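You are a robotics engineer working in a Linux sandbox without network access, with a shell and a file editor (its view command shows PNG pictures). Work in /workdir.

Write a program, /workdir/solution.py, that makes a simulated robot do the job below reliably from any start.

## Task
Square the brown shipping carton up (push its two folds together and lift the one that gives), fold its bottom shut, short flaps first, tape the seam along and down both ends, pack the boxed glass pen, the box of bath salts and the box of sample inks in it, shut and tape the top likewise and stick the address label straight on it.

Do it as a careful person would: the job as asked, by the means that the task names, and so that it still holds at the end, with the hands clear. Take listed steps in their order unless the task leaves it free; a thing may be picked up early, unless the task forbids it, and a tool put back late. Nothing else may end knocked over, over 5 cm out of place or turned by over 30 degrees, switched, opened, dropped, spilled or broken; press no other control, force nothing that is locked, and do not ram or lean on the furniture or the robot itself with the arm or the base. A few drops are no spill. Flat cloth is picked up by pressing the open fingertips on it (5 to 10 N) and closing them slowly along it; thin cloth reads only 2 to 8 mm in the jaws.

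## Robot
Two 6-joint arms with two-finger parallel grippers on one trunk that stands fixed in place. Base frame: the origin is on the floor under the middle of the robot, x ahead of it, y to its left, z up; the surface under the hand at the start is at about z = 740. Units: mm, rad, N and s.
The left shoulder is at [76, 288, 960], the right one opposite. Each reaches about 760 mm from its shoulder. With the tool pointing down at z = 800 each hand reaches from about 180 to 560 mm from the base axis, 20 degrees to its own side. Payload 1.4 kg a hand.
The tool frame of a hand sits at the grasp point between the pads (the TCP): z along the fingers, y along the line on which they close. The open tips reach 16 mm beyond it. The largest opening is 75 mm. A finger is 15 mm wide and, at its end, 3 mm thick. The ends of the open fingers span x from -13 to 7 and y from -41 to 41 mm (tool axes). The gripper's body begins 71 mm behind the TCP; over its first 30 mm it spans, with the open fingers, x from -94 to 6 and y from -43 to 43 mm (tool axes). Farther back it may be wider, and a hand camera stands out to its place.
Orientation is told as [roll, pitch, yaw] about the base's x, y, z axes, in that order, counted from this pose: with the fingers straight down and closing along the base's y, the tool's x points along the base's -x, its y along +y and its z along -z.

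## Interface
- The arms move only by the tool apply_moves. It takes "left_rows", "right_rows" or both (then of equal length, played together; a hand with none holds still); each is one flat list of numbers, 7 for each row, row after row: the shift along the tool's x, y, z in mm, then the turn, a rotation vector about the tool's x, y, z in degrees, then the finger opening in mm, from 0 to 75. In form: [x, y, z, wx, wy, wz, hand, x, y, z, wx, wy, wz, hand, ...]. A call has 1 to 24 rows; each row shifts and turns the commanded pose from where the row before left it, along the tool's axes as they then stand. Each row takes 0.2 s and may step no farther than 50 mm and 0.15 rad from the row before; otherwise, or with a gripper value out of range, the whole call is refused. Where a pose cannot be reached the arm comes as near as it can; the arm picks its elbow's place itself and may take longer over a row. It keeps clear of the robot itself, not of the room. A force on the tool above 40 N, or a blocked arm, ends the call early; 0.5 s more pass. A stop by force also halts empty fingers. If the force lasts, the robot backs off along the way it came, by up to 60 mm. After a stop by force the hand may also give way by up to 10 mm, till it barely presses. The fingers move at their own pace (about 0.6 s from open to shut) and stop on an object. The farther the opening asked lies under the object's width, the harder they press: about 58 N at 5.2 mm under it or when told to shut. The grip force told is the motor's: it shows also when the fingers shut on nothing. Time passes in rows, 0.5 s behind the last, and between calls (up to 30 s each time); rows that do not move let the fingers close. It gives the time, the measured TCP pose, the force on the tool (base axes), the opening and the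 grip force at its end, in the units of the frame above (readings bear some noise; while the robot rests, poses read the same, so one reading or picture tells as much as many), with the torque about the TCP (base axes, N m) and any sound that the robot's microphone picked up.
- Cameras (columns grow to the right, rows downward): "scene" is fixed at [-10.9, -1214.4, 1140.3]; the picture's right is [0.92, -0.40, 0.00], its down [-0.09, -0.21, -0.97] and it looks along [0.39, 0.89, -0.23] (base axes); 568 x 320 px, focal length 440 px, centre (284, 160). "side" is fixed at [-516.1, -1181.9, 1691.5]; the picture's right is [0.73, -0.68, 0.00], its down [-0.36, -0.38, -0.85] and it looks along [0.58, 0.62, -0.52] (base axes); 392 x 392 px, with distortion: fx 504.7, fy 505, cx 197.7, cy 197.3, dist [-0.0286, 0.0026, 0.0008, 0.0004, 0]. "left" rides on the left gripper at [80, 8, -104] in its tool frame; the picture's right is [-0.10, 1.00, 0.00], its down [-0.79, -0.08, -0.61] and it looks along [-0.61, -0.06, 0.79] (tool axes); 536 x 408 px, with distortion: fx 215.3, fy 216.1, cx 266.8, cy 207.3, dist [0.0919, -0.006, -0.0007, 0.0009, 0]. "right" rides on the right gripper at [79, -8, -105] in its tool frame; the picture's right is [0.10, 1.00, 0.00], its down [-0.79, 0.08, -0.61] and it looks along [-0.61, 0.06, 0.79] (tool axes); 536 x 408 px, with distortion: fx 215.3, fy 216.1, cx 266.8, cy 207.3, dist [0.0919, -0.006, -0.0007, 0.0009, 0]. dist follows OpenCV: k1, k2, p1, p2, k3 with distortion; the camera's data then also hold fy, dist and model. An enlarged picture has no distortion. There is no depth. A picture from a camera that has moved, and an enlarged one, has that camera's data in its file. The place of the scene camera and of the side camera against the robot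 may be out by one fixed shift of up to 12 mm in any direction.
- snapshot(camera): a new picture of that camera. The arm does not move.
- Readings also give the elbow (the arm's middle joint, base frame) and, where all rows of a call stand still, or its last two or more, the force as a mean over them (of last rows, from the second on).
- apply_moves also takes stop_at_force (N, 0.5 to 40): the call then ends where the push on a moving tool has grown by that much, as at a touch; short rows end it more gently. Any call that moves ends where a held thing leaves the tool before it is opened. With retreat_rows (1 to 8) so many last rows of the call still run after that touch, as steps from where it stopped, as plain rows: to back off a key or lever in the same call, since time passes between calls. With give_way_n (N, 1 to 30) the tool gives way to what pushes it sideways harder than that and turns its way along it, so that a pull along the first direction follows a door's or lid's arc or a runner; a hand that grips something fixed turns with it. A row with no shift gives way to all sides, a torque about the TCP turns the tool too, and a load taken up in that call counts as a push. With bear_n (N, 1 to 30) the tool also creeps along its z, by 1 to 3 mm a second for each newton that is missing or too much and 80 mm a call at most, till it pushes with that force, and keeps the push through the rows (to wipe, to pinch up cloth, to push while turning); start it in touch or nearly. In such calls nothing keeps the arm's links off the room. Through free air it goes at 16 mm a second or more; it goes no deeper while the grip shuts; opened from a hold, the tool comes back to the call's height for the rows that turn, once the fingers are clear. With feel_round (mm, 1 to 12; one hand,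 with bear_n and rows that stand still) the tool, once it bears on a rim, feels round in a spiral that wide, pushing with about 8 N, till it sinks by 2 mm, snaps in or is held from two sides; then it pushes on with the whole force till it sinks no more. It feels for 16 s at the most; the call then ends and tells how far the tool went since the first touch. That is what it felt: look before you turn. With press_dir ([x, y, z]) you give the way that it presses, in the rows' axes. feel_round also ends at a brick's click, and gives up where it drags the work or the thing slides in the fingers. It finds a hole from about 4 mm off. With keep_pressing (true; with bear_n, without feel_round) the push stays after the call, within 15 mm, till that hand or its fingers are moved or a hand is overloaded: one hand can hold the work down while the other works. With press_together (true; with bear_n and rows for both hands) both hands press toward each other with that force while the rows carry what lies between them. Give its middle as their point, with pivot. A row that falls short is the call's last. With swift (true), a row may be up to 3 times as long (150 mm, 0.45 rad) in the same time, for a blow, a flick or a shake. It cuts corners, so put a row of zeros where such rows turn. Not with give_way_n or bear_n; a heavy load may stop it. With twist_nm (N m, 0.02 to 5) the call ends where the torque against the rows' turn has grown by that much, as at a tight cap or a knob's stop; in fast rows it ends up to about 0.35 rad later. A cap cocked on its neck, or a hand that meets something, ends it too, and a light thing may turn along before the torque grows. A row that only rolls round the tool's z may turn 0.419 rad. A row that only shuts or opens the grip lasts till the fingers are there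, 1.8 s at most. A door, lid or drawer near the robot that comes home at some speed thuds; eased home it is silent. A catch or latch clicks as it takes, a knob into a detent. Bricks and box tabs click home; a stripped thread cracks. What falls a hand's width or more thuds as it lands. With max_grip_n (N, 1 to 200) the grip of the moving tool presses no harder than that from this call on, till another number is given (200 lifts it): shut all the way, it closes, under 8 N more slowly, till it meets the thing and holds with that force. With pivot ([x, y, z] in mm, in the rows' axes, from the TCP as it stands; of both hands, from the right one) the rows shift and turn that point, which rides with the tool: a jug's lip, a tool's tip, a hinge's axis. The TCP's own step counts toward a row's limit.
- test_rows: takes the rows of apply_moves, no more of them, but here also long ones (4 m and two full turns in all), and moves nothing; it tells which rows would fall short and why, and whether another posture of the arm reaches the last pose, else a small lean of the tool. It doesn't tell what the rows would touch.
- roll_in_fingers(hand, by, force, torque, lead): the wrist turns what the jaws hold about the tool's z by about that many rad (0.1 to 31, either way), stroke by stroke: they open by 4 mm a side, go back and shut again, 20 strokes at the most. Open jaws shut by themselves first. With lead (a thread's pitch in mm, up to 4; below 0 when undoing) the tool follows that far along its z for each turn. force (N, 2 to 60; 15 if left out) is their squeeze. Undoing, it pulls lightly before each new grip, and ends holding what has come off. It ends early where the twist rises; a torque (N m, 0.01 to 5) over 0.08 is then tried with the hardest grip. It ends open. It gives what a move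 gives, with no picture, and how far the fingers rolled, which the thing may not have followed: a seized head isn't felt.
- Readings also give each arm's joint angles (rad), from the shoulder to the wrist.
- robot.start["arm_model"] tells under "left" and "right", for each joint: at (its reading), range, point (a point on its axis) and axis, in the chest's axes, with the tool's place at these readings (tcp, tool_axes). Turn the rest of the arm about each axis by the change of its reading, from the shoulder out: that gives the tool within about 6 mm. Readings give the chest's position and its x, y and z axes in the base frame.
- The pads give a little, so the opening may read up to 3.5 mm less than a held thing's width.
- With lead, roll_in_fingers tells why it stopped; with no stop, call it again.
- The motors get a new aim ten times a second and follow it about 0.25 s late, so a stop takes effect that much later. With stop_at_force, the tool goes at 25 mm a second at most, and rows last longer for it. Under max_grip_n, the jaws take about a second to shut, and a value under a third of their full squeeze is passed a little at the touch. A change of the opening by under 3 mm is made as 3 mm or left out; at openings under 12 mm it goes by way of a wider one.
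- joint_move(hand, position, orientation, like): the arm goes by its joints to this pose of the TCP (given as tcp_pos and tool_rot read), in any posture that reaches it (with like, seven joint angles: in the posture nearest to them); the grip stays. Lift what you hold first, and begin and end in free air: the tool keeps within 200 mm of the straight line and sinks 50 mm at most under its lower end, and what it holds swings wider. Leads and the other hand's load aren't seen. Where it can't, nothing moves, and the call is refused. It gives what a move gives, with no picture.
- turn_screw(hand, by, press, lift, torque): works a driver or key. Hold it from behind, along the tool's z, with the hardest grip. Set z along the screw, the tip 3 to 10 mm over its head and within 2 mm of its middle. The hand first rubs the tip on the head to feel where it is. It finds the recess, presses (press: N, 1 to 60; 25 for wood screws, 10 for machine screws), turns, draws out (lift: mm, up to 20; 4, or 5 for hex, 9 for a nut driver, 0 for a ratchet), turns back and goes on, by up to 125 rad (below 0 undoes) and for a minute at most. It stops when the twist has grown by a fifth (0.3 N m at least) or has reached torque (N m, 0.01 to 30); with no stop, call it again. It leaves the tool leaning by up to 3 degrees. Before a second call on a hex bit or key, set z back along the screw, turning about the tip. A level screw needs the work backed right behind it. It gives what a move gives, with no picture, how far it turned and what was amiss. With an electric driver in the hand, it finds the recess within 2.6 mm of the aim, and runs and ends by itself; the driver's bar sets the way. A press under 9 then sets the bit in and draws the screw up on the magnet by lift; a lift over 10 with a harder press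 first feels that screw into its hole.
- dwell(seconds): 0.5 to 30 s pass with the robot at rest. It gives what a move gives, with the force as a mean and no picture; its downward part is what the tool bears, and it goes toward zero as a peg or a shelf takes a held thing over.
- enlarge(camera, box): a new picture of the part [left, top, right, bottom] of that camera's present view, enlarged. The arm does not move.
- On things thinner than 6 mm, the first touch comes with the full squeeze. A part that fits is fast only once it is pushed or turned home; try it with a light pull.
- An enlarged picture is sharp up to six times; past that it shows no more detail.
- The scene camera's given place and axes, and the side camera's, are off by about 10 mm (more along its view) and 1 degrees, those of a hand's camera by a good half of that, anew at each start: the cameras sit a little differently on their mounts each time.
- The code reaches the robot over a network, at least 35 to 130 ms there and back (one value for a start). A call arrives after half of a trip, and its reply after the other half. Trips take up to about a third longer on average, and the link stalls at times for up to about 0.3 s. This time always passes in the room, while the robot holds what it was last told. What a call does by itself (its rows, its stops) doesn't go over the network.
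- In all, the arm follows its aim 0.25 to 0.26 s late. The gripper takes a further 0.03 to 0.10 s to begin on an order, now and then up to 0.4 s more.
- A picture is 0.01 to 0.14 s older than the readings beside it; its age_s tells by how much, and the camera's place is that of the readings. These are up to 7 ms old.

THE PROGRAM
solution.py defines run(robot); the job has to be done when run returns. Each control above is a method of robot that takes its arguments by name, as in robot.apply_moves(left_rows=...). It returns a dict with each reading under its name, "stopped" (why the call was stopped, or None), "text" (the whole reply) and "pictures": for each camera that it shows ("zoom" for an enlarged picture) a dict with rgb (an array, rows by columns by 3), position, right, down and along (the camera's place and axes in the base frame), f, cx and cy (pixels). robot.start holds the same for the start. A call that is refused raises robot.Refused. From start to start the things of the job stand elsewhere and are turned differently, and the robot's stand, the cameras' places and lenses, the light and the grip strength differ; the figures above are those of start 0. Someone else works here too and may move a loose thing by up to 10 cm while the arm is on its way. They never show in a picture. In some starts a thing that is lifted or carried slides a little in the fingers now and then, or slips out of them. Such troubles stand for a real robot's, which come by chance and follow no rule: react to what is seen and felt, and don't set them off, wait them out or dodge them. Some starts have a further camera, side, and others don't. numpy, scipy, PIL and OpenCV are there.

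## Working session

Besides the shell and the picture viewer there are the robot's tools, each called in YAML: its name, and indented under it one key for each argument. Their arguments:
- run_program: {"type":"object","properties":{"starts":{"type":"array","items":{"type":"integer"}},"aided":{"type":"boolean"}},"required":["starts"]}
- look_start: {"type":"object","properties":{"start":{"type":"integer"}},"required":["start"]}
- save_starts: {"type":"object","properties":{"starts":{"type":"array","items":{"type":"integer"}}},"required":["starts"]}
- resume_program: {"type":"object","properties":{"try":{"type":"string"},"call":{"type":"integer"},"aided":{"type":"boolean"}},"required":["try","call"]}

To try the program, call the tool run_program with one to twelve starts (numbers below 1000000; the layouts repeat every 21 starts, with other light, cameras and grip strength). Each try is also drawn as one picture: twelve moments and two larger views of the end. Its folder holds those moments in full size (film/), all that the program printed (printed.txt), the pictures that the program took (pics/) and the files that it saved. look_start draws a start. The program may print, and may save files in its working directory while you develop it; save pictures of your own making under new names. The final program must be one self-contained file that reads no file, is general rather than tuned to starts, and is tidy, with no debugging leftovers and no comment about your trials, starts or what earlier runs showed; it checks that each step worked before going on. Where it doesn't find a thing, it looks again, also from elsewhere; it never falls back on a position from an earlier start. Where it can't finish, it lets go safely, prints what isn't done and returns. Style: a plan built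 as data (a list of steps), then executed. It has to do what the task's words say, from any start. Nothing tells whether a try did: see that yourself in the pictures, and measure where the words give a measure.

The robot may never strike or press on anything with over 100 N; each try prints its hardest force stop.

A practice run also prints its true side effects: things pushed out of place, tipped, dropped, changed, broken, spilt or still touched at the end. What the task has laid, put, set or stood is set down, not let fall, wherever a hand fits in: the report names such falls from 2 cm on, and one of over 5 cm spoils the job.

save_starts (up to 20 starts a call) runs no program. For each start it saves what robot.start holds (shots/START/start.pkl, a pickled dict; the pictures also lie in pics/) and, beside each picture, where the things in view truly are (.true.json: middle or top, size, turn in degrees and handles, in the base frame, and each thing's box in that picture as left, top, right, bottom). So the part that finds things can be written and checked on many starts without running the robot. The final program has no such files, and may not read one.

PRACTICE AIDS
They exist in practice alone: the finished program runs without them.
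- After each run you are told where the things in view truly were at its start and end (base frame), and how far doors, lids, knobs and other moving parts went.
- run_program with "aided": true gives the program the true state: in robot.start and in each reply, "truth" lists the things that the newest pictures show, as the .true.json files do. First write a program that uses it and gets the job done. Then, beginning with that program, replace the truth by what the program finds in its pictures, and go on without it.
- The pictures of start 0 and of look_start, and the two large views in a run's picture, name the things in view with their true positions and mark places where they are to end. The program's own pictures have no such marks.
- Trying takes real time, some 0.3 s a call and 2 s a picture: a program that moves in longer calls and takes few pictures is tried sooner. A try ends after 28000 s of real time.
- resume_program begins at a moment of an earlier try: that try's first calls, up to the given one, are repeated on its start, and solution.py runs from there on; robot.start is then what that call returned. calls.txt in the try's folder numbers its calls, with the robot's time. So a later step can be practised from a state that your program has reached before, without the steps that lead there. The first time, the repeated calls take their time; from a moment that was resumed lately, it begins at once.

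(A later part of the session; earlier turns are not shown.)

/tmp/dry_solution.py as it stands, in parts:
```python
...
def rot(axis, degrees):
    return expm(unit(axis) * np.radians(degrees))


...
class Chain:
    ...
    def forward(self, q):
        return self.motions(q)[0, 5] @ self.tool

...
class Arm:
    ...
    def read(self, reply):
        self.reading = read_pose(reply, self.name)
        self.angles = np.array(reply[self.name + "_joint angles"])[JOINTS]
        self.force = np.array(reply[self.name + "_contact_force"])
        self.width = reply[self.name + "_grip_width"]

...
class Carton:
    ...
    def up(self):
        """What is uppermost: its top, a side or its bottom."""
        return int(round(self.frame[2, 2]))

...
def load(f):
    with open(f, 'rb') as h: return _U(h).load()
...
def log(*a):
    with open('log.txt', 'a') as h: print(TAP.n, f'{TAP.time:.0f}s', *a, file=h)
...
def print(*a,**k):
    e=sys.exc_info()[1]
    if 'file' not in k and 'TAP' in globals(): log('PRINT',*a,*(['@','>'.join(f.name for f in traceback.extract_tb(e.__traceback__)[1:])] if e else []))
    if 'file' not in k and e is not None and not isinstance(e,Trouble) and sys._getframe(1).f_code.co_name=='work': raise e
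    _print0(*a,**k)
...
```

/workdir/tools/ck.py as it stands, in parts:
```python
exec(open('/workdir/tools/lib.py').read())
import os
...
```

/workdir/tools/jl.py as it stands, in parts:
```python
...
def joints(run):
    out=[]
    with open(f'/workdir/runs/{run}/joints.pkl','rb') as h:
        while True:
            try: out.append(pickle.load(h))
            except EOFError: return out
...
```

```bash
cd /workdir && cat tools/lib.py tools/dry.py; ls runs/084_start14/ck* runs/084_start15/ck*
```

```text
import pickle,sys,glob,json,os
for _f in open('/workdir/src/ORDER').read().split(): exec(compile(open('/workdir/src/'+_f).read(),_f,'exec'))
exec(open('/workdir/dev/harness.py').read())
class FakeRobot:
    class Refused(Exception): pass
    def __init__(s,n): s.start=pickle.load(open(f'/workdir/shots/{n}/start.pkl','rb'))
def truth_of(n):
    return {SHORT(t['name']):t for f in glob.glob(f'/workdir/shots/{n}/pics/*.true.json') for t in json.load(open(f))['things']}
def carton_of(t):
    if 'c' in t: return flat(*t['c']['centre'][:2],t['c']['yaw'])
    w=t.get('c_back_wall') or t['c_right_wall']; yaw=heading(-np.array(w['axis']))-90
    T=flat(*w['pivot'][:2],yaw); return T@pose([-265 if 'c_back_wall' in t else -115,0,0])
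_J=Job; exec(open('/workdir/exp/common.py').read()); Job=_J
"""dry run of solution.py (dev build) on an ideal robot with stubbed sight: python3 tools/dry.py START [why]"""
import sys,pickle,os,glob,time,json
os.environ['OMP_NUM_THREADS']=os.environ['OPENBLAS_NUM_THREADS']='1'
import numpy as np
N=int(sys.argv[1]); os.makedirs(f'/tmp/dry/{N}',exist_ok=True); os.chdir(f'/tmp/dry/{N}'); open('log.txt','w')
exec(compile(open('/tmp/dry_solution.py').read(),'solution.py','exec'))
RESUME=max(f for f in glob.glob('/workdir/runs/*/ck_*_s3.pkl') if int(f.split('_start')[1].split('/')[0])%21==N)[14:]; STOP_AFTER=int(os.environ.get('STOP',99))
SWEPT=[]
class Dry:
    class Refused(Exception): pass
    def __init__(s,n): s.start=pickle.load(open(f'/workdir/shots/0/start.pkl','rb')); s.start.pop('truth',None); s.t=0
    def reply(s):
        r=dict(stopped=None,text='heard: rip, snap',time=s.t)
        for a in JOB.rig.arms:
            m=a.goal-a.offset(a.goal,a.errors); m=m-a.sag(m); T=a.motors.forward(m); j=np.zeros(7); j[JOINTS]=m
            r.update({a.name+'_tcp_pos':T[:3,3],a.name+'_tool_rot':Rotation.from_matrix(T[:3,:3]@DOWN.T).as_euler('xyz'),a.name+'_joint angles':j,a.name+'_contact_force':np.zeros(3),a.name+'_torque':np.zeros(3),a.name+'_grip_width':a.grip or (TAKING[0].width if TAKING else JOB.carrying.loads[a].width if a in JOB.carrying.loads else 0)})
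            c,rad=a.balls(a.goal); low=c[0,:,2]-rad<TABLE+70; SWEPT.append((getattr(JOB,'next',0),a.name,c[0][low],rad[low]))
        return r
    def apply_moves(s,**k): s.t+=.5+.2*len(k.get('left_rows') or k.get('right_rows'))/7; return s.reply()
    def joint_move(s,**k): return s.reply()
    def dwell(s,seconds): s.t+=seconds; return s.reply()
    def snapshot(s,camera): return dict(stopped=None,text='',pictures={camera:s.start['pictures'][camera]})
TAKING=[]
@wrap_method(Carrying,'take')
def _(real,self,arm,thing,grasp):
    TAKING[:]=[thing]; log('  take',arm.name,thing.name,thing.frame[:2,3],round(heading(thing.frame[:,0])),'tool z',(thing.frame@grasp)[:3,2].round(2).tolist())
    try: real(self,arm,thing,grasp)
    finally: TAKING.clear()
@wrap_method(Carrying,'drag')
def _(real,self,arm,thing,*a): p=thing.frame[:2,3]; real(self,arm,thing,*a); log('  drag',thing.name,p,thing.frame[:2,3])
@wrap_method(Carrying,'set_down')
def _(real,self,arm,frame): log('  put',frame[:2,3],round(heading(frame[:,0]))); real(self,arm,frame)
@wrap_method(Rig,'watch')
def _(real,self,arm,points,*a):
    p=real(self,arm,points,*a); s=p.shows(points).mean()
    if s<.95: log('  poor view',arm.name,round(s,2),a)
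    return p
_rig_of=begin
def begin(robot,name):
    job=_rig_of(robot,name)
    for a in job.rig.arms: a.calibrate(a.errors)
    return job
@wrap_method(Taping,'roll')
def _(real,self,*a,**k): r=real(self,*a,**k); return r-[0,0,15*(r[0]<-125)]
RNG=np.random.default_rng(N)
def _measure(self,guesses,flaps=()):
    for arm in self.rig.arms: self.rig.watch(arm,guesses[0].corners(),(290,400),(40,75))
    c=guesses[0]; c=c.copy(corner=90) if c.flaps['front',BOTTOM]>80 else c; c=c.at(c.site+RNG.normal(0,[4,4,1.5])); log('  seen',brief(c)); return c
Sight.measure=_measure; Sight.relook=lambda s,a,t:True; Sight.grasp_of=lambda s,a,t:None; Sight.inside=lambda *a:True
_taped=Sight.taped; Sight.taped=lambda s,c:(_taped(s,c),True)[1]
found_near=lambda th,ps,f,r:f
record=lambda *a,**k:None
if len(sys.argv)>2: WHY[0]=True
DRY=True; t0=time.time(); d=Dry(N); run(d); print(N,'dry: robot s',round(d.t),'cpu s',round(time.time()-t0)); pickle.dump((SWEPT,JOB.sites),open('swept.pkl','wb'))
runs/084_start14/ck_0053_s3.pkl
runs/084_start14/ck_0053_s4.pkl
runs/084_start14/ck_0074_s5.pkl
runs/084_start14/ck_0097_s6.pkl
runs/084_start14/ck_0114_s7.pkl
runs/084_start14/ck_0131_s8.pkl
runs/084_start14/ck_0146_s9.pkl
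runs/084_start14/ck_0162_s10.pkl
runs/084_start14/ck_0205_s11.pkl
runs/084_start14/ck_0430_s12.pkl
runs/084_start14/ck_0685_s13.pkl
runs/084_start15/ck_0058_s3.pkl
runs/084_start15/ck_0067_s4.pkl
runs/084_start15/ck_0132_s5.pkl
runs/084_start15/ck_0157_s6.pkl
```

```bash
cd /workdir && cat src/things.py src/carton.py
```

```text
# ----------------------------------------------------------------------------------------------------------------------
# Loose things
# ----------------------------------------------------------------------------------------------------------------------


class Thing:
    """A loose thing. Its frame lies in its middle, with x along it and z up as it lies on the table.

    Its grasp is the pose of the tool that holds it, in its frame."""

    yaws = np.arange(0, 180, 15)

    def __init__(self, name, colour, parts, weight, width, squeeze):
        self.name, self.colour, self.parts = name, colour, np.array(parts, float)
        self.weight, self.width, self.squeeze = weight, width, squeeze
        self.size = self.parts[:, 1].max(axis=0) - self.parts[:, 0].min(axis=0)
        self.frame = self.grasp = self.seen_grasp = self.home = None

    def boxes(self, frame):
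        return [Box(frame, low, high) for low, high in self.parts]

    def marks(self, frame):
        """The parts that have its colour."""
        return self.boxes(frame)

    def shades(self, frame):
        """Other parts of it, which may hide those."""
        return []

    def balls(self):
        return np.vstack([box.balls(24) for box in self.boxes(np.eye(4))])

    def span(self, frames, way):
        """For frames of it, how far it stretches along a direction."""
        return np.abs(way @ frames[..., :3, :3]) @ self.size

    def lying(self, x, y, yaw):
        return flat(x, y, yaw, TABLE - self.parts[:, 0, 2].min())


def boxed(name, colour, size, weight):
    return Thing(name, colour, [[np.multiply(size, -0.5), np.multiply(size, 0.5)]], weight, size[1], 15)


class Gun(Thing):
    """The tape gun as it lies on its side: x points to its nose, y to its roll."""

    yaws = np.arange(0, 360, 15)

    def __init__(self):
        parts = [[[-153, -29, -16], [-15, -5, 16]], [[-12, -42, -29], [90, 58, 29]], [[90, -60, -29], [152, -18, 29]]]
        super().__init__("tape gun", "red", parts, 5.6, 22, 200)

    def marks(self, frame):
        return disc(frame @ pose([38, 9, 0]), 36.2, 25, 26, 8) + [Box(frame, [-153, -28, -15.7], [-22, -7, 15.7])]

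    def shades(self, frame):
        return disc(frame @ pose([38, 9, 0]), 54, -26, 23, 4)

    def balls(self):
        roll = [[39 + 33 * np.cos(a), 8 + 33 * np.sin(a), z, 22] for a in np.arange(8) * np.pi / 4 for z in (-10, 10)]
        nose = [[x, y, z, 15] for x, y in ((140, -48), (115, -28), (130, -25)) for z in (-16, 16)]
        return np.array(roll + nose + [[x, -17, 0, 17] for x in range(-138, -10, 20)], float)


def disc(frame, radius, low, high, count):
    """Boxes that together make a round slab."""
    half = radius * np.tan(np.pi / 2 / count)
    return [Box(nudged(frame, [0, 0, 180 * k / count]), [-radius, -half, low], [radius, half, high]) for k in range(count)]


class Label(Thing):
    """The label on its feeder, with x pointing away from the end that juts out."""

    yaws = np.arange(-48, 49, 12)

    def __init__(self):
        super().__init__("label", "white", [[[-35, -60, -75], [85, 60, 0]], [[-58, -39, -3], [0, 39, 1]]], 0, 0, 200)

    def marks(self, frame):
        return [Box(frame, [-57, -38, -0.2], [57, 38, 0.2])]


def gun_grasp(toward_nose, lean, roll=0.0):
    """A grasp of the gun's handle from above, with the hand's camera toward its nose or away from it."""
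    if toward_nose:
        return pose([-34, -17, -8], rot(Y, lean) @ axes(-Z, X))
    return pose([-50 - 0.7 * abs(lean - 30), -17, -7 + abs(roll) / 8], rot(X, -roll) @ rot(Y, -lean) @ DOWN)


def box_grasp(thing, flipped=False, lean=0.0, roll=0.0, off_centre=0.0, depth=15.0):
    """A grasp across a box from above, with the hand's camera toward its x or, flipped, away from it."""
    turned, height = rot(Z, 180 * flipped), max(thing.size[2] - depth, 22 + 0.5 * abs(roll))
    return pose(turned @ [off_centre, 0, height - thing.size[2] / 2], turned @ rot(X, roll) @ rot(Y, lean) @ axes(-Z, X))
# ----------------------------------------------------------------------------------------------------------------------
# The carton
# ----------------------------------------------------------------------------------------------------------------------

LENGTH, WIDTH, HEIGHT, FLAP, BOARD = 230.0, 150.0, 111.0, 76.0, 3.5
WALLS = ("front", "right", "back", "left")
SHORT_WALLS, LONG_WALLS = ("left", "right"), ("front", "back")
TOP, SIDE, BOTTOM = 1, 0, -1


class Carton:
    """The carton's frame lies in its middle, x toward its right wall and z toward its top.

    The corner angle is 0 when it is flat and 90 when it is square; a flap's angle is 0 in line with its wall
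    and 90 when it is shut."""

    def __init__(self, frame, corner=90.0, flaps=None):
        self.frame, self.corner = frame, corner
        self.flaps = dict(flaps or {(wall, end): 0.0 for wall in WALLS for end in (TOP, BOTTOM)})

    def copy(self, frame=None, corner=None):
        return Carton(self.frame if frame is None else frame, self.corner if corner is None else corner, self.flaps)

    @property
    def up(self):
        """What is uppermost: its top, a side or its bottom."""
        return int(round(self.frame[2, 2]))

    @property
    def site(self):
        """Where its middle is, and how far its length is turned from the robot's right."""
        return np.array([*self.frame[:2, 3], wrap(heading(self.frame[:, 0]) + 90)])

    def at(self, site, up=None):
        """The same carton at another site, or with another part uppermost."""
        up = self.up if up is None else up
        return self.copy(flat(*site) @ pose(r=axes(up * Z if up else X, -Y))).rested()

    def folded(self, walls, end, angle):
        """The same carton with the flaps of these walls at an angle."""
        return Carton(self.frame, self.corner, {**self.flaps, **{(wall, end): angle for wall in walls}})

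    def wall(self, name):
        """The frame in the middle of a wall's board, with y pointing out of the carton and z toward its top."""
        across = rot(Z, -self.corner)[:, 0]
        middle, turned = {"front": (-across * WIDTH / 2, 0), "right": (X * LENGTH / 2, -self.corner),
                          "back": (across * WIDTH / 2, 180), "left": (-X * LENGTH / 2, 180 - self.corner)}[name]
        return self.frame @ pose(middle, rot(Z, turned)) @ pose(Y * BOARD / 2)

    def flap(self, name, end, angle=None):
        """The frame in the middle of a flap's crease, with y on its outer side and z toward its free edge."""
        angle = self.flaps[name, end] if angle is None else angle
        height = HEIGHT / 2 - (BOARD if name in SHORT_WALLS else 0)
        return self.wall(name) @ pose(Z * end * height, np.diag([end, 1.0, end]) @ rot(X, angle))

    def short_wall(self, side):
        """The short wall on the robot's left (1) or right (-1)."""
        return max(SHORT_WALLS, key=lambda name: side * self.wall(name)[1, 3])

    def long_wall(self, side):
        """The long wall that is farther from the robot (1) or nearer (-1)."""
        return max(LONG_WALLS, key=lambda name: side * self.wall(name)[0, 3])

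    def panels(self):
        """A box for each wall and flap."""
        boxes = {}
        for name in WALLS:
            half = np.array([WIDTH, BOARD, HEIGHT - 2 * BOARD] if name in SHORT_WALLS else [LENGTH, BOARD, HEIGHT]) / 2
            boxes[name] = Box(self.wall(name), -half, half)
            for end in (TOP, BOTTOM):
                boxes[name, end] = Box(self.flap(name, end), [3 - half[0], -BOARD / 2, 0], [half[0] - 3, BOARD / 2, FLAP])
        return boxes

    def boxes(self):
        return list(self.panels().values())

    def corners(self):
        return np.vstack([box.corners() for box in self.boxes()])

    def rested(self):
        """The same carton, lowered or raised on to the table."""
        return self.copy(shifted(self.frame, Z * (TABLE - self.corners()[:, 2].min())))


def lying_carton(bed, corner):
    """The carton on its front wall, whose middle is at a frame on the table, with its x along the frame's."""
    across = WIDTH / 2 * rot(Y, -corner)[:, 0]
    return Carton(bed @ pose(across + BOARD * Z, axes(Y, X)), corner)


def bed_of(carton):
    """The frame on the table under the middle of the lying carton's front wall."""
    return flat(*apply(carton.frame, rot(Z, -carton.corner)[:, 0] * -WIDTH / 2)[:2], carton.site[2] - 90)


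def seam_of(carton):
    """The frame in the middle of the standing carton's upper face, with x along the seam to the robot's right."""
    return flat(*carton.site[:2], carton.site[2] - 90, carton.frame[2, 3] + (HEIGHT + BOARD) / 2)
```

```bash
cd /workdir && cat exp/common.py | cut -c1-260; grep -n "def " dev/harness.py | cut -c1-160; grep -v "true\|arrived" runs/084_start14/log.txt | sed -n '/STEP 10 /,/STEP 13 /p' | grep -v borne | cut -c1-170 | head -70
```

```text
class Job: pass
def truth_obstacles(rig, board_x):
    t=TAP.truth
    for k in ('pen','bath_salts','sample_inks','red_tape_gun','label_feeder'):
        if k in t:
            s=np.array(t[k]['size']); rig.obstacles[k]=[Box(pose(t[k]['centre'],rot(Z,t[k]['yaw'])),-s/2,s/2)]
    rig.obstacles['board']=[Box(pose([board_x,-200,TABLE],rot(Y,20)),[0,-300,0],[200,300,320])]
def park(rig,arm):
    rig.travel(arm,np.array([-0.5,-0.2,1.9,1.2,1.57,0]))
def calibrate(job,views=7):
    rig=job.rig; cal=job.cal=Calibration(rig)
    for a in rig.arms[::-1]:
        p=Picture(rig.robot.start['pictures'][a.name]); print('mount',a.find_mount(p)); cal.add(rig.placed(a,p))
    for a in rig.arms[::-1]:
        park(rig,rig.other(a))
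        for k in range(views):
            rig.travel(a,cal.next_view(a)); ok=cal.add(rig.look(a)); print(a.name,ok,round(cal.misfit,2),cal.places)
        print(a.errors)
def tframe(job,k):
    t=TAP.truth[k]; return job.G@pose(t['centre'],rot(Z,t['yaw']))
def t_obstacles(job):
    for k in ('pen','bath_salts','sample_inks','red_tape_gun','label_feeder'):
        if k in TAP.truth:
            s=np.array(TAP.truth[k]['size']); job.rig.obstacles[k]=[Box(tframe(job,k),-s/2,s/2)]
    if 'address_label' in TAP.truth:
        F=tframe(job,'address_label'); job.rig.obstacles['label_feeder']=[Box(F,[-60,-35,-75],[60,85,2]),Box(F,[-40,-60,-6],[40,57,4])]
5:    def persistent_id(self, o):
8:    def reducer_override(self, o):
17:    def persistent_load(self, p): return globals()[p[1]] if p[0] == 'cls' else globals().get('TAP')
18:def _fix(self, d):
21:def dump(o, f):
23:def load(f):
27:    def __init__(s, robot):
29:    def see(s, r):
31:    def __getattr__(s, name):
32:        def f(**kw):
40:def log(*a):
42:def hinges():
46:def show(*arms, tag=''):
49:def scene(name, cam='scene', at=None, span=500):
57:def checkpoint(job, name):
59:def begin(robot, resume=None):
68:def draw(im, pic, segs, col, scale=1):
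72:def sheet(tiles, cols, out='/tmp/m.png'):
77:def truth_carton(t=None, G=np.eye(4)):
95:def describe(c):
99:def _plan_why(self,arm,layers,costs=0.0,links=None,touched=None,others=None,room=5.0,**scene):
116:def _call_traced(self,name,**k):
128:def _look_saved(self,arm,*a,**k):
162 382s STEP 10 fold the short flaps of the bottom
196 431s   . folded 9.0 l[-1.  -1.2 -2.7] r[ 0.1 -1.  -1.4] | [421.3, -168.4, 1.0] up-1.00 c92.3 [-2,150,-2,145] [0,0,1,0]
205 443s   seen [426.0, -167.2, 2.1] up-1.00 c92.0 [-2,90,1,88] [-1,-2,6,1] cpu1
205 443s   end True cpu3
205 443s CHECKPOINT s11
205 443s STEP 11 fold the long flaps of the bottom
221 471s   . pushed l[1.3 1.6 1.3] r[-2.  -0.2 -1. ] | [427.7, -167.9, 39.0] up-1.00 c92.4 [-2,90,-1,88] [0,0,0,0]
226 479s   seen [430.0, -167.8, 39.0] up-1.00 c92.6 [-1,90,-1,88] [0,-2,2,0] cpu1
287 559s   . folded 14.0 l[-1.9  0.2 -0.2] r[-32.5 -25.8 -46.9] | [463.6, -117.7, 55.7] up-1.00 c89.0 [0,90,66,88] [-1,0,2,0]
296 569s   seen [475.5, -113.0, 54.2] up-1.00 c87.4 [0,90,44,88] [-2,1,2,1] cpu2
309 598s   . pushed l[-0.6 -0.2  0.9] r[ 0.1 -1.3 -2.7] | [466.9, -111.3, 42.4] up-1.00 c87.4 [0,90,42,88] [-1,0,2,0]
314 606s   seen [468.9, -110.8, 42.3] up-1.00 c88.4 [2,90,43,88] [-1,1,4,1] cpu1
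322 621s   . pushed l[-0.5 -0.4  0.9] r[-0.8  0.4  1.2] | [471.7, -117.9, 41.1] up-1.00 c87.4 [0,90,42,88] [-1,0,2,0]
327 630s   seen [474.1, -118.5, 41.2] up-1.00 c88.0 [1,90,43,88] [0,0,2,0] cpu1
336 648s   . pushed l[-1.2 -0.8  0.5] r[-1.2  0.3 -2.8] | [465.4, -110.1, 40.4] up-1.00 c87.4 [0,90,42,88] [-1,0,1,0]
341 659s   seen [465.8, -109.9, 40.3] up-1.00 c87.9 [4,90,40,88] [2,4,2,1] cpu1
350 678s   . pushed l[ 0.3  1.9 -1.6] r[ 0.2 -1.   1.8] | [473.2, -118.9, 40.3] up-1.00 c87.4 [0,90,42,88] [-1,0,1,0]
355 688s   seen [474.2, -120.2, 39.9] up-1.00 c88.0 [3,90,42,88] [1,4,2,0] cpu1
364 705s   . pushed l[-1.  -0.3 -0.2] r[ 0.4 -0.9 -2.2] | [466.3, -110.7, 40.6] up-1.00 c87.4 [0,90,42,88] [-1,0,1,0]
369 714s   seen [468.8, -109.1, 40.7] up-1.00 c87.3 [0,90,44,88] [-1,0,2,1] cpu1
378 730s   . pushed l[-0.8  1.4 -1. ] r[ 0.  -0.1  2.7] | [472.6, -118.1, 40.3] up-1.00 c87.4 [0,90,42,88] [-1,0,1,0]
383 739s   seen [475.0, -116.5, 40.4] up-1.00 c87.6 [0,90,44,88] [-1,0,2,2] cpu1
420 792s   . folded 10.0 l[-2.9  4.7 -7.3] r[ 1.9 -0.2 -0.6] | [470.6, -119.1, 40.5] up-1.00 c87.4 [89,90,90,90] [0,0,0,0]
430 806s   seen [473.4, -118.3, 40.8] up-1.00 c87.5 [54,90,55,88] [-1,1,2,1] cpu1
430 806s   end True cpu35
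430 806s CHECKPOINT s12
430 806s STEP 12 tape the bottom
439 822s   . pushed l[-1.4 -1.3  1.9] r[ 1.7 -0.9 -1. ] | [464.6, -112.9, 40.4] up-1.00 c87.4 [52,90,53,89] [0,0,0,0]
444 833s   seen [468.1, -111.6, 40.5] up-1.00 c88.0 [52,90,56,88] [1,1,3,0] cpu1
453 851s   . pushed l[-1.3  0.8 -0.5] r[0.  0.9 2.5] | [470.5, -119.6, 39.8] up-1.00 c87.4 [52,90,53,89] [0,0,0,0]
458 861s   seen [472.1, -119.8, 39.9] up-1.00 c88.0 [53,90,52,88] [0,1,2,0] cpu1
467 876s   . pushed l[-0.   2.1  0.1] r[0.8 0.1 3.8] | [478.6, -126.3, 40.3] up-1.00 c87.4 [52,90,53,89] [0,0,0,0]
472 886s   seen [479.0, -126.4, 40.1] up-1.00 c87.3 [54,90,54,88] [1,0,2,1] cpu1
481 902s   . pushed l[-1.6 -0.3 -1.9] r[-0.1 -0.3 -2.1] | [473.1, -119.4, 40.1] up-1.00 c87.4 [52,90,53,89] [0,0,0,0]
486 910s   seen [474.0, -118.8, 40.0] up-1.00 c87.9 [53,90,53,88] [1,0,3,0] cpu1
495 927s   . pushed l[-1.3  0.4 -2.2] r[-0.1 -1.3 -2.8] | [466.1, -110.6, 40.1] up-1.00 c87.4 [52,90,53,89] [0,0,0,0]
500 937s   seen [466.5, -111.5, 40.1] up-1.00 c87.7 [56,90,52,88] [1,0,3,0] cpu1
508 952s   . pushed l[-0.2  1.5 -2.1] r[-0.1 -0.6 -1.1] | [479.7, -125.5, 40.3] up-1.00 c87.4 [52,90,53,89] [0,0,0,0]
513 962s   seen [481.2, -125.8, 40.2] up-1.00 c87.2 [55,90,52,88] [1,1,3,1] cpu1
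519 978s   relook 1 tape gun [ 357.7 -708.2] -132 err [-3.2  3.7  0.5] 0.6 tilt 0 
527 986s   >> stopped in row 6 (right hand): the held thing left the tool; the commanded pose is now the measured one []
527 986s PRINT tape the bottom: a hand has lost what it held @ tape>take>straight>play
534 994s   search tape gun [ 356.5 -704.3] -133 err [-4.3  5.  -1. ] 0.0 tilt 0 
544 1015s   . pushed l[-0.7 -0.1 -2.1] r[-0.5 -0.5 -4.5] | [473.7, -118.5, 40.0] up-1.00 c87.4 [52,90,53,89] [0,0,0,0]
549 1024s   seen [475.9, -118.6, 40.1] up-1.00 c87.8 [53,90,52,88] [1,0,2,0] cpu1
558 1040s   . pushed l[-0.8 -0.5 -2.6] r[ 1.1 -0.7 -3.1] | [467.1, -110.3, 40.1] up-1.00 c87.4 [52,90,53,89] [0,0,0,0]
563 1049s   seen [468.8, -109.9, 40.3] up-1.00 c87.6 [53,90,54,88] [1,0,3,1] cpu1
573 1065s   . pushed l[ 0.6  0.2 -1.8] r[ 0.9 -0.1  2.6] | [474.7, -119.0, 39.7] up-1.00 c87.4 [52,90,53,89] [0,0,0,0]
578 1075s   seen [476.4, -118.8, 40.0] up-1.00 c86.8 [54,90,52,88] [0,0,3,1] cpu1
587 1091s   . pushed l[-0.6 -0.6 -2.2] r[ 1.  -1.3 -4.1] | [468.1, -109.8, 40.0] up-1.00 c87.4 [52,90,53,89] [0,0,0,0]
592 1100s   seen [470.3, -108.2, 40.2] up-1.00 c87.7 [53,90,55,88] [0,-1,3,0] cpu1
601 1115s   . pushed l[ 1.4  1.2 -0.2] r[ 0.5 -0.9  1.2] | [475.1, -117.4, 40.1] up-1.00 c87.4 [52,90,53,89] [0,0,0,0]
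606 1126s   seen [475.7, -118.0, 40.0] up-1.00 c87.3 [54,90,54,88] [1,0,3,1] cpu1
613 1142s   relook 1 tape gun [ 354.8 -704. ] -133 err [-3.3  3.6  0.6] -0.2 tilt 0 
632 1169s   . roller [138.5, -52.0, 90.0, 0.0, 0.0] [144.1, 7.3, -43.6] l[-7.1  0.7 -6.2] r[4.1 0.3 9.5] | [475.0, -117.6, 40.1] up-1.00 c87.4 [90,90,90,90] [0,0,0,0]
637 1174s   . roller [130.5, -52.0, 90.0, 0.0, 0.0] [134.2, 4.3, -47.3] l[-7.4 -0.5 -6.6] r[3.2 0.2 5.3] | [475.0, -117.6, 40.1] up-1.00 c87.4 [90,90,90,90] [0,0,0,0]
638 1176s   >>  ['heard: rip']
638 1176s   . roller [130.5, -44.0, 90.0, -5.0, 0.0] [124.6, 2.1, -43.4] l[-7.4 -0.5 -6.6] r[-0.7  4.   0.2] | [475.0, -117.6, 40.1] up-1.00 c87.4 [90,90,90,90] [0,0,0,0]
639 1178s   >>  ['heard: rip']
639 1178s   . roller [130.5, -10.0, 90.0, -5.0, 0.0] [125.3, 3.0, -9.0] l[-7.  -0.9 -5.9] r[0.3 4.  0.6] | [475.0, -117.6, 40.1] up-1.00 c87.4 [90,90,90,90] [0,0,0,0]
640 1179s   . roller [130.5, -4.0, 90.0, -5.0, 0.0] [124.6, 2.8, -2.9] l[-7.  -0.9 -5.9] r[0.  4.1 0.6] | [475.0, -117.6, 40.1] up-1.00 c87.4 [90,90,90,90] [0,0,0,0]
641 1180s   >>  ['heard: rip']
641 1180s   . roller [130.5, 0.0, 90.0, -5.0, 0.0] [88.4, 2.9, 11.6] l[-7.  -0.9 -5.9] r[-14.   23.3   7.6] | [475.1, -117.6, 40.1] up-1.00 c87.4 [90,90,90,90] [0,0,0,0]
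642 1183s   >>  ['heard: rip, rip']
642 1183s   . roller [50.0, 12.0, 70.0, -2.5, -6.0] [28.4, 2.6, 9.9] l[-7.  -0.9 -5.9] r[-6.7 10.6 -0.8] | [475.1, -117.6, 40.1] up-1.00 c87.4 [90,90,90,90] [0,0,0,0]
646 1193s   >>  ['heard: rip, rip, rip, rip']
646 1193s   . roller [-100.0, 12.0, 40.0, -2.5, -6.0] [-131.6, 10.9, -2.4] l[-1.8  0.5  1.6] r[-9.3 17.  -4.2] | [476.1, -118.9, 40.2] up-1.00 c87.4 [90,90,90,90] [0,0,0,
652 1202s   . braced l[-6.8  3.8 -8. ] r[-10.3  16.7 -10.5] | [475.9, -118.9, 40.4] up-1.00 c87.4 [90,90,90,90] [0,0,0,0]
653 1203s   . roller [-108.0, 12.0, 40.0, -1.8, -4.5] [-132.8, 2.1, -14.7] l[-7.6  2.8 -8. ] r[ -7.2  10.9 -17.8] | [475.9, -118.9, 40.4] up-1.00 c87.4 [90,90,90,90] [0,0
654 1205s   >>  ['heard: rip']
```

```bash
cd /workdir && awk '$1>=232 && $1<=288' runs/084_start14/log.txt | sed 's/up-1.00//; s/  */ /g' | cut -c1-175 | awk 'NR%2==1 || NR<14'
```

```text
232 496s . arrived l[-0.3 0.8 -1.4] r[ 0.4 0.2 -0.5] | [427.7, -167.9, 39.1] c92.4 [-2,90,-1,88] [0,0,0,0]
233 497s . borne 0.0 [-0.0, -0.0, 0.0] [0.0, 0.0, 0.0] l[-0.3 1.3 -6.1] r[-0.9 -0.7 -4.5] | [427.7, -167.9, 39.1] c92.4 [-1,90,-1,88] [0,0,0,0]
234 498s . borne 0.4 [-2.0, -1.6, -0.3] [2.2, 1.8, -0.7] l[-1.6 1.1 -6.1] r[-0.2 -1.4 -5.1] | [429.7, -168.4, 40.9] c92.1 [5,90,2,88] [0,0,0,0]
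235 499s . borne 0.9 [-3.9, -3.1, -0.7] [4.3, 3.5, -1.4] l[-1.8 0.9 -6.5] r[ 2.2 -2.6 -2.7] | [436.8, -171.4, 46.6] c92.0 [11,90,4,88] [0,0,0,0]
236 500s . borne 1.3 [-4.4, -3.6, -0.8] [4.8, 3.9, -2.2] l[-1.3 1.6 -6.3] r[ 0.6 -6.6 -7.9] | [437.3, -170.5, 46.6] c92.0 [14,90,6,88] [0,0,1,0]
237 501s . borne 1.8 [-4.6, -3.7, -0.9] [5.5, 4.5, -3.5] l[-0.1 2.5 -6.6] r[ -1.5 -10. -12.5] | [438.8, -169.1, 46.6] c92.1 [15,90,8,88] [0,0,2,0]
238 502s . borne 2.2 [-4.6, -3.7, -0.9] [6.4, 5.1, -5.2] l[ 2.2 4.4 -6.8] r[ -7.4 -12.2 -24.8] | [442.1, -166.0, 46.7] c92.1 [16,90,10,88] [0,0,3,0]
239 503s . borne 2.6 [-4.6, -3.7, -0.8] [4.8, 3.9, -5.0] l[ 4.2 5.8 -6.6] r[-10.6 -15.9 -24.7] | [445.1, -164.7, 47.5] c91.2 [13,90,10,88] [0,0,2,0]
240 504s . borne 3.1 [-4.7, -3.8, -0.7] [3.9, 3.1, -5.1] l[ 4.6 6.4 -6.7] r[-15.1 -19.4 -27.4] | [446.2, -163.2, 47.5] c91.2 [11,90,10,88] [-2,0,2,0]
241 505s . borne 3.1 [-5.4, -4.4, -0.8] [3.1, 2.5, -4.1] l[ 4.8 6.3 -6.5] r[-15.1 -19.5 -27. ] | [446.3, -163.2, 47.5] c91.2 [10,90,10,88] [-2,0,2,0]
242 506s . borne 3.1 [-6.0, -4.9, -0.9] [2.4, 2.0, -3.2] l[ 4.9 5. -4.9] r[-15.6 -19.7 -27.2] | [447.5, -162.5, 48.8] c89.6 [9,90,10,88] [-2,0,2,0]
243 507s . borne 3.1 [-6.6, -5.4, -1.0] [1.8, 1.5, -2.3] l[ 4.1 5.4 -4.9] r[-15.6 -19.7 -26.8] | [446.9, -162.1, 49.1] c89.4 [9,90,10,88] [-2,0,2,0]
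244 508s . borne 3.5 [-6.6, -5.3, -0.9] [1.1, 0.9, -1.8] l[ 3.5 5. -4.4] r[-18.8 -22.3 -21.3] | [446.8, -161.9, 49.3] c89.2 [9,90,10,88] [-1,0,2,0]
246 510s . borne 4.4 [-6.3, -5.1, -0.5] [1.1, 0.9, -2.8] l[ 2.8 3.9 -3.2] r[-25.5 -26.1 -16.1] | [447.6, -161.3, 50.0] c88.3 [7,90,10,88] [-2,0,2,0]
248 512s . borne 5.2 [-5.7, -4.6, 0.2] [0.3, 0.2, -1.5] l[-5.2 2.7 -1.1] r[-27.9 -29.6 -10.9] | [447.0, -157.8, 52.6] c87.4 [11,90,10,88] [-1,0,1,0]
250 514s . borne 6.1 [-4.3, -3.5, 1.2] [0.0, 0.0, -6.0] l[-5.6 1.7 -1.8] r[-25.4 -28.8 -11.2] | [451.3, -154.4, 53.0] c87.4 [12,90,8,88] [-3,0,1,0]
252 517s . borne 7.0 [-4.0, -3.3, 0.8] [0.0, 0.0, -14.0] l[-4.5 2.2 -9.5] r[-24.8 -28.3 -11.4] | [451.9, -153.3, 53.1] c87.6 [11,90,7,88] [-3,0,1,0]
254 519s . borne 7.9 [-4.3, -3.5, 0.1] [0.0, 0.0, -14.0] l[ 1. 5.5 -10.9] r[-25.4 -28.4 -11.9] | [452.1, -153.4, 53.1] c87.5 [11,90,9,88] [-3,0,1,0]
256 521s . borne 8.8 [-8.5, -6.9, -2.4] [3.4, 2.7, -14.0] l[ -4.4 3.4 -12.6] r[-24.4 -27.7 -11.2] | [449.6, -151.7, 53.1] c89.8 [12,90,30,88] [-4,0,1,0]
258 523s . borne 9.2 [-5.8, -4.7, -2.4] [4.6, 3.7, -14.0] l[-32.2 -14.8 -2.8] r[-13.6 -14.2 -12.2] | [456.7, -138.7, 53.3] c91.5 [5,90,51,88] [-8,0,7,0]
260 525s . borne 9.2 [-1.2, -1.0, -0.5] [4.6, 3.7, -14.0] l[-12.9 -3.8 5.9] r[ -5.5 -8.2 -12.4] | [466.0, -131.1, 55.1] c88.8 [3,90,41,88] [-8,0,4,0]
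262 527s . borne 10.1 [-1.6, -1.3, -1.2] [5.0, 4.0, -14.0] l[-1.5 -2.1 6.8] r[ -1.2 -3.6 -12. ] | [469.0, -124.4, 57.3] c87.4 [3,90,39,88] [-8,0,3,0]
264 529s . borne 10.9 [-1.6, -1.3, -1.9] [4.2, 3.4, -14.0] l[ 2. -3.2 7.6] r[ -1.8 -3.8 -12.6] | [469.1, -124.3, 57.3] c87.4 [3,90,48,88] [-8,0,3,0]
266 532s . borne 11.8 [-1.5, -1.2, -3.0] [3.1, 2.5, -14.0] l[ 0.1 -3.4 6.4] r[ -1.8 -3.8 -12.6] | [467.3, -122.8, 57.3] c89.2 [3,90,50,88] [-9,0,3,0]
268 534s . borne 12.7 [-1.0, -0.8, -3.3] [1.7, 1.4, -14.0] l[ 2.7 -5.6 9. ] r[ -2.2 -4.3 -12.8] | [467.2, -122.8, 57.4] c89.2 [2,90,57,88] [-9,0,3,0]
270 536s . borne 12.7 [-1.4, -1.1, -4.6] [1.7, 1.4, -14.0] l[ 1.9 -5.2 8.4] r[ -2.3 -4. -12.7] | [467.2, -122.8, 57.3] c89.2 [2,90,57,88] [-9,0,3,0]
272 538s . borne 13.1 [-1.0, -0.8, -5.4] [1.0, 0.8, -14.0] l[-1. -6.5 8.8] r[ -4.5 -7.2 -13.1] | [465.3, -125.0, 57.4] c89.5 [1,90,60,88] [-6,0,0,0]
274 540s . borne 13.1 [-1.2, -1.0, -6.7] [1.0, 0.8, -14.0] l[-1.7 -6.3 6.3] r[ -4. -6.9 -13. ] | [465.2, -124.9, 57.4] c89.6 [1,90,61,88] [-6,0,0,0]
276 542s . borne 13.6 [-0.6, -0.4, -5.6] [0.5, 0.4, -14.0] l[ -6.1 0.6 -14.5] r[-23.9 -20.3 -33.4] | [463.1, -117.1, 55.5] c89.6 [0,90,78,89] [-2,0,2,0]
278 544s . borne 13.6 [-0.3, -0.3, -3.0] [0.5, 0.4, -14.0] l[ -5.9 0.4 -11.7] r[-24.5 -20.4 -33.9] | [462.8, -117.2, 55.6] c89.6 [0,90,77,89] [-1,0,2,0]
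280 546s . borne 14.0 [-0.0, -0.0, -1.2] [0.0, 0.0, -14.0] l[-2.7 0.2 -0.3] r[-31.9 -25. -45.8] | [463.6, -117.7, 55.7] c89.0 [0,90,66,88] [-1,0,2,0]
284 553s . borne 14.0 [-0.0, -0.0, -1.1] [0.0, 0.0, -14.0] l[-2.2 -0. -0.1] r[-32.3 -25.8 -46.3] | [463.6, -117.7, 55.7] c89.0 [0,90,66,88] [-1,0,2,0]
287 559s . folded 14.0 l[-1.9 0.2 -0.2] r[-32.5 -25.8 -46.9] | [463.6, -117.7, 55.7] c89.0 [0,90,66,88] [-1,0,2,0]
```

```bash
cd /workdir && sed -n '95,135p' dev/harness.py | cut -c1-250
```

```text
def describe(c):
    f = c.frame
    return f"at {f[:3,3]} x {f[:3,0].round(2).tolist()} z {f[:3,2].round(2).tolist()} corner {c.corner:.1f} bot(f,r,b,l) {np.array([c.flaps[w,-1] for w in WALLS])} top {np.array([c.flaps[w,1] for w in WALLS])}"
WHY=[False]; _plan=Rig.plan
def _plan_why(self,arm,layers,costs=0.0,links=None,touched=None,others=None,room=5.0,**scene):
    w=_plan(self,arm,layers,costs,links,touched,others,room,**scene)
    if w is None and WHY[0]:
        layers=np.asarray(layers); cs=np.broadcast_to(costs,layers.shape[:2]); out=[]
        for k,l in enumerate(layers):
            qs,sl=arm.chain.inverse(l); ok=(sl>0)&np.isfinite(cs[k])
            if not ok.any(): out.append(f'{k}:reach({np.degrees(sl[np.isfinite(cs[k])].max()):.0f})'); continue
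            kw=dict(other=None if others is None else others[k],touched=touched[k] if touched else (),**scene); f=self.clearance(arm,qs[ok],**kw)
            if f.max()<room:
                q=qs[ok][f.argmax()]; names=[n for n in list(self.obstacles)+['table','arm'] if self.clearance(arm,q,**{**kw,'ignore':(*kw.get('ignore',()),n)})[0]>f.max()+1e-6]
                if self.clearance(arm,q,**{**kw,'touched':()})[0]>f.max()+1e-6: names.append('touched')
                out.append(f'{k}:{f.max():.0f}{names or "body"}')
        (print if WHY[0]=='print' else log)('  no plan',arm.name,len(layers),'layers:',' '.join(out) or 'no chain')
    return w
Rig.plan=_plan_why

_call0=Rig.call; TRACE=[]
def _call_traced(self,name,**k):
    t0=time.time(); r=_call0(self,name,**k)
    if 'TAP' in globals() and not globals().get('DRY'):
        fr=[f.name for f in traceback.extract_stack()[:-1] if f.filename.endswith('solution.py') and f.name not in('play','run','call')]
        with open('trace.txt','a') as h:
            print(TAP.n,f"{r.get('time',0):.0f}s +{time.time()-t0:.1f}",'>'.join(fr[-3:]),*[f"| {a.name[0]} {apply(a.tool,TIP).round().astype(int)} e{apply(a.tool,TIP)-apply(a.target,TIP)} {gap(a.tool,a.target)[1]:.1f}d L{np.degrees(np.abs(a.lead).ma
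        with open('joints.pkl','ab') as h:
            for a in self.arms:
                if a.name+'_rows' in k: pickle.dump((TAP.n,a.name,'>'.join(fr[-3:]),a.goal,a.q,a.way,a.lead,a.push,a.weight,len(k[a.name+'_rows'])//7,a.angles,a.sent),h)
    return r
Rig.call=_call_traced
_look0=Rig.look; LOOKS=[]
def _look_saved(self,arm,*a,**k):
    p=_look0(self,arm,*a,**k)
    if 'TAP' in globals() and not globals().get('DRY'):
        fr=[f.name for f in traceback.extract_stack()[:-1] if f.filename.endswith('solution.py') and f.name not in('run','watch','<listcomp>')]
        p.n=TAP.n; p.tag='>'.join(fr[-3:]); p.truth={k:v for k,v in TAP.truth.items() if v['n']==TAP.n}; os.makedirs('looks',exist_ok=True); a,p.arm=p.arm,p.arm.name; dump(p,f'looks/{TAP.n:04d}.pkl'); p.arm=a; LOOKS.append(TAP.n)
    return p
Rig.look=_look_saved
```

```bash
cd /workdir && cat > tools/folds.py <<'E'
"""folds.py RUNGLOB...: how each long-flap fold went (holder deflection, carton shift, worst lags, hand leans)"""
import sys,re,glob,pickle,numpy as np
exec(open('/workdir/tools/lib.py').read())
for d in sorted(sum((glob.glob('/workdir/runs/'+g) for g in sys.argv[1:]),[])):
    cks=sorted(glob.glob(d+'/ck_*.pkl'))
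    if not cks: continue
    job=load(cks[0]); job=job['job'] if isinstance(job,dict) else job; job=job[0] if isinstance(job,tuple) else job
    J={}
    with open(d+'/joints.pkl','rb') as h:
        while True:
            try: r=pickle.load(h); J[r[0],r[1]]=r
            except EOFError: break
    step=None; rows=[]
    for l in open(d+'/log.txt'):
        if ' STEP ' in l: step=int(l.split()[3])
        if '. arrived' in l: rows=[]
        m=re.match(r'(\d+) .*\. (borne|folded) ([\d.]+).* l\[(.*?)\] r\[(.*?)\] \| \[(.*?)\] up(\S+) c([\d.]+) \[(.*?)\] \[(.*?)\]',l)
        if not m: continue
        f=lambda s:np.array(s.replace(',',' ').split(),float)
        rows.append((int(m[1]),float(m[3]),f(m[4]),f(m[5]),f(m[6]),f(m[9] if float(m[7])<0 else m[10])))
        if m[2]=='folded' and step in (11,12,18,19):
            site=rows[0][4]; n=rot(Z,site[2])@X; first_=[r for r in rows if r[1]<3]; out=[]
            for a in job.rig.arms:
                T=a.chain.forward(J[rows[0][0],a.name][3]); nn=T[:3,:3].T@(n*a.side)
                out.append(f"{a.name[0]} lean{np.degrees(np.arccos(-nn[2])):.0f} side{np.degrees(np.arctan2(nn[1],nn[0])):4.0f} pitch{np.degrees(np.arcsin(-T[2,2])):.0f}")
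            print(d[14:],step,'from',rows[0][5][[0,2]],'at3',first_[-1][5][[0,2]],'end',rows[-1][5][[0,2]],'shift',(rows[-1][4]-site).round(),'lag',round(max(np.linalg.norm(r[2]) for r in rows)),round(max(np.linalg.norm(r[3]) for r in rows)),*out)
E
python3 tools/folds.py '08[0-9]_*' 2>&1 | sed 's/\. / /g; s/\.\]/]/g; s/  */ /g'
```

```text
Traceback (most recent call last):
 File "/workdir/tools/folds.py", line 9, in <module>
 with open(d+'/joints.pkl','rb') as h:
 ~~~~^^^^^^^^^^^^^^^^^^^^^^
FileNotFoundError: [Errno 2] No such file or directory: '/workdir/runs/080_start6/joints.pkl'
```

```bash
cd /workdir && python3 tools/folds.py '08[24]_*' 2>&1 | sed 's/\. / /g; s/\.\]/]/g; s/  */ /g'
```

```text
082_start1 11 from [2 0] at3 [40 7] end [90 89] shift [2 0 2] lag 15 5 l lean41 side 141 pitch14 r lean25 side -68 pitch23
082_start1 18 from [2 2] at3 [ 7 51] end [90 90] shift [0 0 0] lag 10 8 l lean46 side 166 pitch14 r lean27 side -58 pitch23
082_start2 11 from [ 1 -1] at3 [36 9] end [90 88] shift [10 0 5] lag 11 13 l lean51 side-169 pitch14 r lean30 side -69 pitch30
082_start2 18 from [1 1] at3 [ 5 54] end [54 90] shift [2 1 1] lag 17 18 l lean55 side 125 pitch14 r lean40 side -72 pitch37
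082_start2 18 from [28 54] at3 [28 86] end [88 90] shift [0 0 0] lag 9 5 l lean53 side 147 pitch14 r lean69 side -83 pitch68
082_start8 11 from [0 0] at3 [49 6] end [90 90] shift [6 0 7] lag 16 9 l lean43 side 142 pitch14 r lean26 side -63 pitch23
082_start8 18 from [1 1] at3 [ 6 51] end [90 90] shift [1 0 0] lag 15 8 l lean45 side 166 pitch14 r lean27 side -58 pitch23
084_start13 11 from [1 0] at3 [49 5] end [90 90] shift [3 1 1] lag 16 8 l lean42 side 142 pitch14 r lean25 side -66 pitch23
084_start13 18 from [0 1] at3 [ 4 50] end [89 90] shift [0 0 0] lag 23 8 l lean49 side-170 pitch14 r lean30 side -29 pitch30
084_start14 11 from [-1 -1] at3 [13 10] end [ 0 66] shift [36 50 17] lag 41 63 l lean44 side-172 pitch14 r lean31 side -60 pitch30
084_start14 11 from [ 1 44] at3 [ 3 80] end [89 90] shift [-0 -0 0] lag 10 11 l lean59 side-146 pitch42 r lean13 side -28 pitch13
084_start16 11 from [0 0] at3 [46 5] end [90 89] shift [3 1 3] lag 15 7 l lean42 side 141 pitch14 r lean25 side -67 pitch23
084_start16 18 from [0 0] at3 [ 5 40] end [ 4 90] shift [-1 -3 -0] lag 55 9 l lean44 side 165 pitch14 r lean26 side -62 pitch23
084_start16 18 from [ 4 53] at3 [ 4 85] end [90 90] shift [ 0 -0 0] lag 15 3 l lean48 side 167 pitch14 r lean68 side -89 pitch68
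084_start22 11 from [2 0] at3 [40 7] end [90 90] shift [ 0 -1 1] lag 14 6 l lean41 side 141 pitch14 r lean25 side -68 pitch23
084_start22 18 from [1 3] at3 [ 6 44] end [ 8 90] shift [-7 -2 2] lag 54 10 l lean48 side 145 pitch14 r lean28 side -53 pitch23
084_start22 18 from [ 8 54] at3 [ 8 86] end [87 90] shift [0 0 0] lag 11 6 l lean43 side-173 pitch14 r lean68 side -73 pitch68
084_start32 11 from [0 0] at3 [39 7] end [90 90] shift [4 3 0] lag 13 8 l lean42 side 141 pitch14 r lean25 side -66 pitch23
084_start32 18 from [1 0] at3 [ 6 41] end [90 90] shift [0 0 0] lag 10 5 l lean43 side 142 pitch14 r lean26 side -64 pitch23
```

```bash
cd /workdir && for s in 16 22 13; do echo == $s; sed -n '/STEP 18 /,$p' runs/084_start$s/log.txt | grep "borne\|folded" | awk '/folded/{print; exit} $5>5.5 && $5<10.5' | sed 's/up1.00//; s/  */ /g; s/\[90,90,90,90\]//' | cut -c1-165 | tail -9; done
```

```text
== 16
695 1171s . borne 8.1 [-0.4, -0.4, -0.2] [0.3, 0.3, -14.0] l[-1.2 1. -6.9] r[ 6.5 1.1 -1.9] | [444.4, -170.0, 40.0] c87.4  [2,91,90,90]
696 1172s . borne 8.5 [-2.5, -2.1, -1.1] [2.5, 2.1, -14.0] l[ 0.1 0.9 -5.5] r[ 7.4 2.1 -1.6] | [444.4, -170.0, 40.0] c87.4  [7,91,90,90]
697 1174s . borne 9.0 [-4.7, -3.8, -2.1] [4.7, 3.8, -14.0] l[ 1.1 1.6 -5.3] r[ 8.4 2.4 -1.1] | [444.4, -169.9, 40.0] c87.4  [13,91,90,90]
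698 1175s . borne 9.4 [-4.8, -3.9, -3.2] [4.7, 3.9, -14.0] l[ 6.8 7.6 -13.7] r[ 8.5 2.3 -1.1] | [444.4, -169.9, 40.0] c87.4  [15,91,90,90]
699 1176s . borne 9.9 [-4.8, -4.0, -4.4] [4.6, 3.8, -14.0] l[ 11.9 11.9 -13.1] r[ 7.8 2.1 -1.6] | [444.4, -169.9, 40.0] c87.4  [15,91,90,90]
700 1177s . borne 9.9 [-5.3, -4.3, -4.7] [4.6, 3.8, -14.0] l[ 13.4 11.8 -14.5] r[ 7.8 2.1 -1.6] | [444.4, -169.9, 40.0] c87.4  [15,91,90,90]
701 1178s . borne 9.9 [-5.7, -4.7, -5.1] [4.6, 3.8, -14.0] l[ 12.4 11.7 -16.7] r[ 7.8 2.1 -1.6] | [444.4, -170.0, 40.0] c87.4  [16,91,90,90]
702 1179s . borne 10.3 [-5.4, -4.5, -6.5] [4.2, 3.5, -14.0] l[ 19.5 19.2 -24.6] r[ 7.6 2.1 -1.7] | [444.3, -170.0, 40.0] c87.4  [13,91,90,90]
731 1214s . folded 13.0 l[42.5 29.5 -3.3] r[ 5.1 -0.9 -2.2] | [442.8, -172.8, 39.5] c87.5  [4,91,90,90]
== 22
736 1200s . borne 7.2 [-0.1, -0.0, 0.0] [0.0, 0.0, -14.0] l[-1.1 -0.3 -6.4] r[ 6.6 1.2 -2.8] | [433.2, -172.2, 35.3] c88.0  [1,90,90,92]
737 1202s . borne 7.6 [-0.0, -0.0, -0.0] [0.0, 0.0, -14.0] l[-0.2 -0.4 -7. ] r[ 6.6 1.2 -2.8] | [433.2, -172.2, 35.3] c88.0  [2,90,90,92]
738 1203s . borne 8.1 [-0.3, -0.2, -0.2] [0.4, 0.3, -14.0] l[ 2.9 2.7 -6.7] r[ 6.4 2. -2.8] | [433.2, -172.2, 35.2] c88.0  [2,90,90,92]
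739 1204s . borne 8.5 [-2.9, -2.1, -1.3] [2.7, 1.9, -14.0] l[ 3.1 3.3 -8.5] r[ 8.1 2.3 -2.7] | [433.2, -172.2, 35.2] c88.0  [8,90,90,92]
740 1205s . borne 9.0 [-5.4, -3.9, -2.5] [5.0, 3.6, -14.0] l[ 3.9 3.3 -8.5] r[ 9.5 2.8 -2.2] | [433.2, -172.2, 35.2] c88.0  [14,90,90,92]
741 1206s . borne 9.4 [-5.6, -4.0, -3.7] [5.0, 3.6, -14.0] l[ 9. 5.1 -10. ] r[ 9. 2.7 -2.2] | [433.2, -172.3, 35.3] c88.0  [17,90,90,92]
742 1207s . borne 9.9 [-5.7, -4.0, -5.0] [4.9, 3.5, -14.0] l[ 14. 7.6 -13.4] r[ 9. 2.7 -2.2] | [433.2, -172.3, 35.3] c88.0  [21,90,90,92]
743 1208s . borne 10.3 [-5.4, -3.9, -6.3] [4.4, 3.1, -14.0] l[ 21.2 13. -17.5] r[ 9. 2.7 -2.2] | [433.2, -172.4, 35.3] c88.0  [22,90,90,92]
773 1244s . folded 13.0 l[ 40.2 26.6 -17. ] r[ 1.3 -1.4 -3.1] | [426.6, -174.7, 37.2] c88.0  [8,90,90,92]
== 13
689 1144s . borne 8.9 [-6.1, -4.3, -5.3] [4.9, 3.5, -14.0] l[ 13.1 12.7 -13.3] r[ 2.3 3.7 -1.1] | [457.1, -152.4, 34.8] c87.4  [15,90,90,90]
690 1145s . borne 8.9 [-6.5, -4.6, -5.7] [4.9, 3.5, -14.0] l[ 11.2 11.4 -13.1] r[ 2.3 3.7 -1.1] | [457.1, -152.4, 34.8] c87.4  [17,90,90,90]
691 1146s . borne 9.3 [-6.2, -4.4, -7.1] [4.4, 3.1, -14.0] l[ 5.4 8.2 -14.6] r[ 2.1 3.6 -1.8] | [457.1, -152.4, 34.8] c87.4  [38,90,90,90]
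692 1147s . borne 9.8 [-5.2, -3.7, -7.9] [3.9, 2.7, -14.0] l[ 2.6 7.7 -17.1] r[ 2. 3.6 -1.7] | [457.0, -152.4, 34.8] c87.4  [55,90,90,90]
693 1148s . borne 9.8 [-4.8, -3.4, -7.3] [3.9, 2.7, -14.0] l[ 3.6 7.7 -14.1] r[ 2. 3.6 -1.7] | [457.0, -152.4, 34.8] c87.4  [54,90,90,90]
694 1149s . borne 9.8 [-4.5, -3.2, -6.8] [3.9, 2.7, -14.0] l[ 2.9 8.1 -14.4] r[ 2. 3.6 -1.7] | [457.1, -152.4, 34.8] c87.4  [54,90,90,90]
695 1150s . borne 9.8 [-4.2, -3.0, -6.3] [3.9, 2.7, -14.0] l[ 3.8 7.5 -13.8] r[ 2. 3.6 -1.7] | [457.1, -152.4, 34.8] c87.4  [54,90,90,90]
696 1151s . borne 10.2 [-3.1, -2.2, -6.1] [3.1, 2.2, -14.0] l[ 5.9 7.8 -9.6] r[ 2.5 3.3 -1.2] | [457.1, -152.4, 34.8] c87.4  [59,90,90,90]
707 1168s . folded 12.0 l[ 8.1 9.3 -0.9] r[ 1. 1. -2.4] | [457.1, -152.4, 34.8] c87.4  [89,90,90,90]
```

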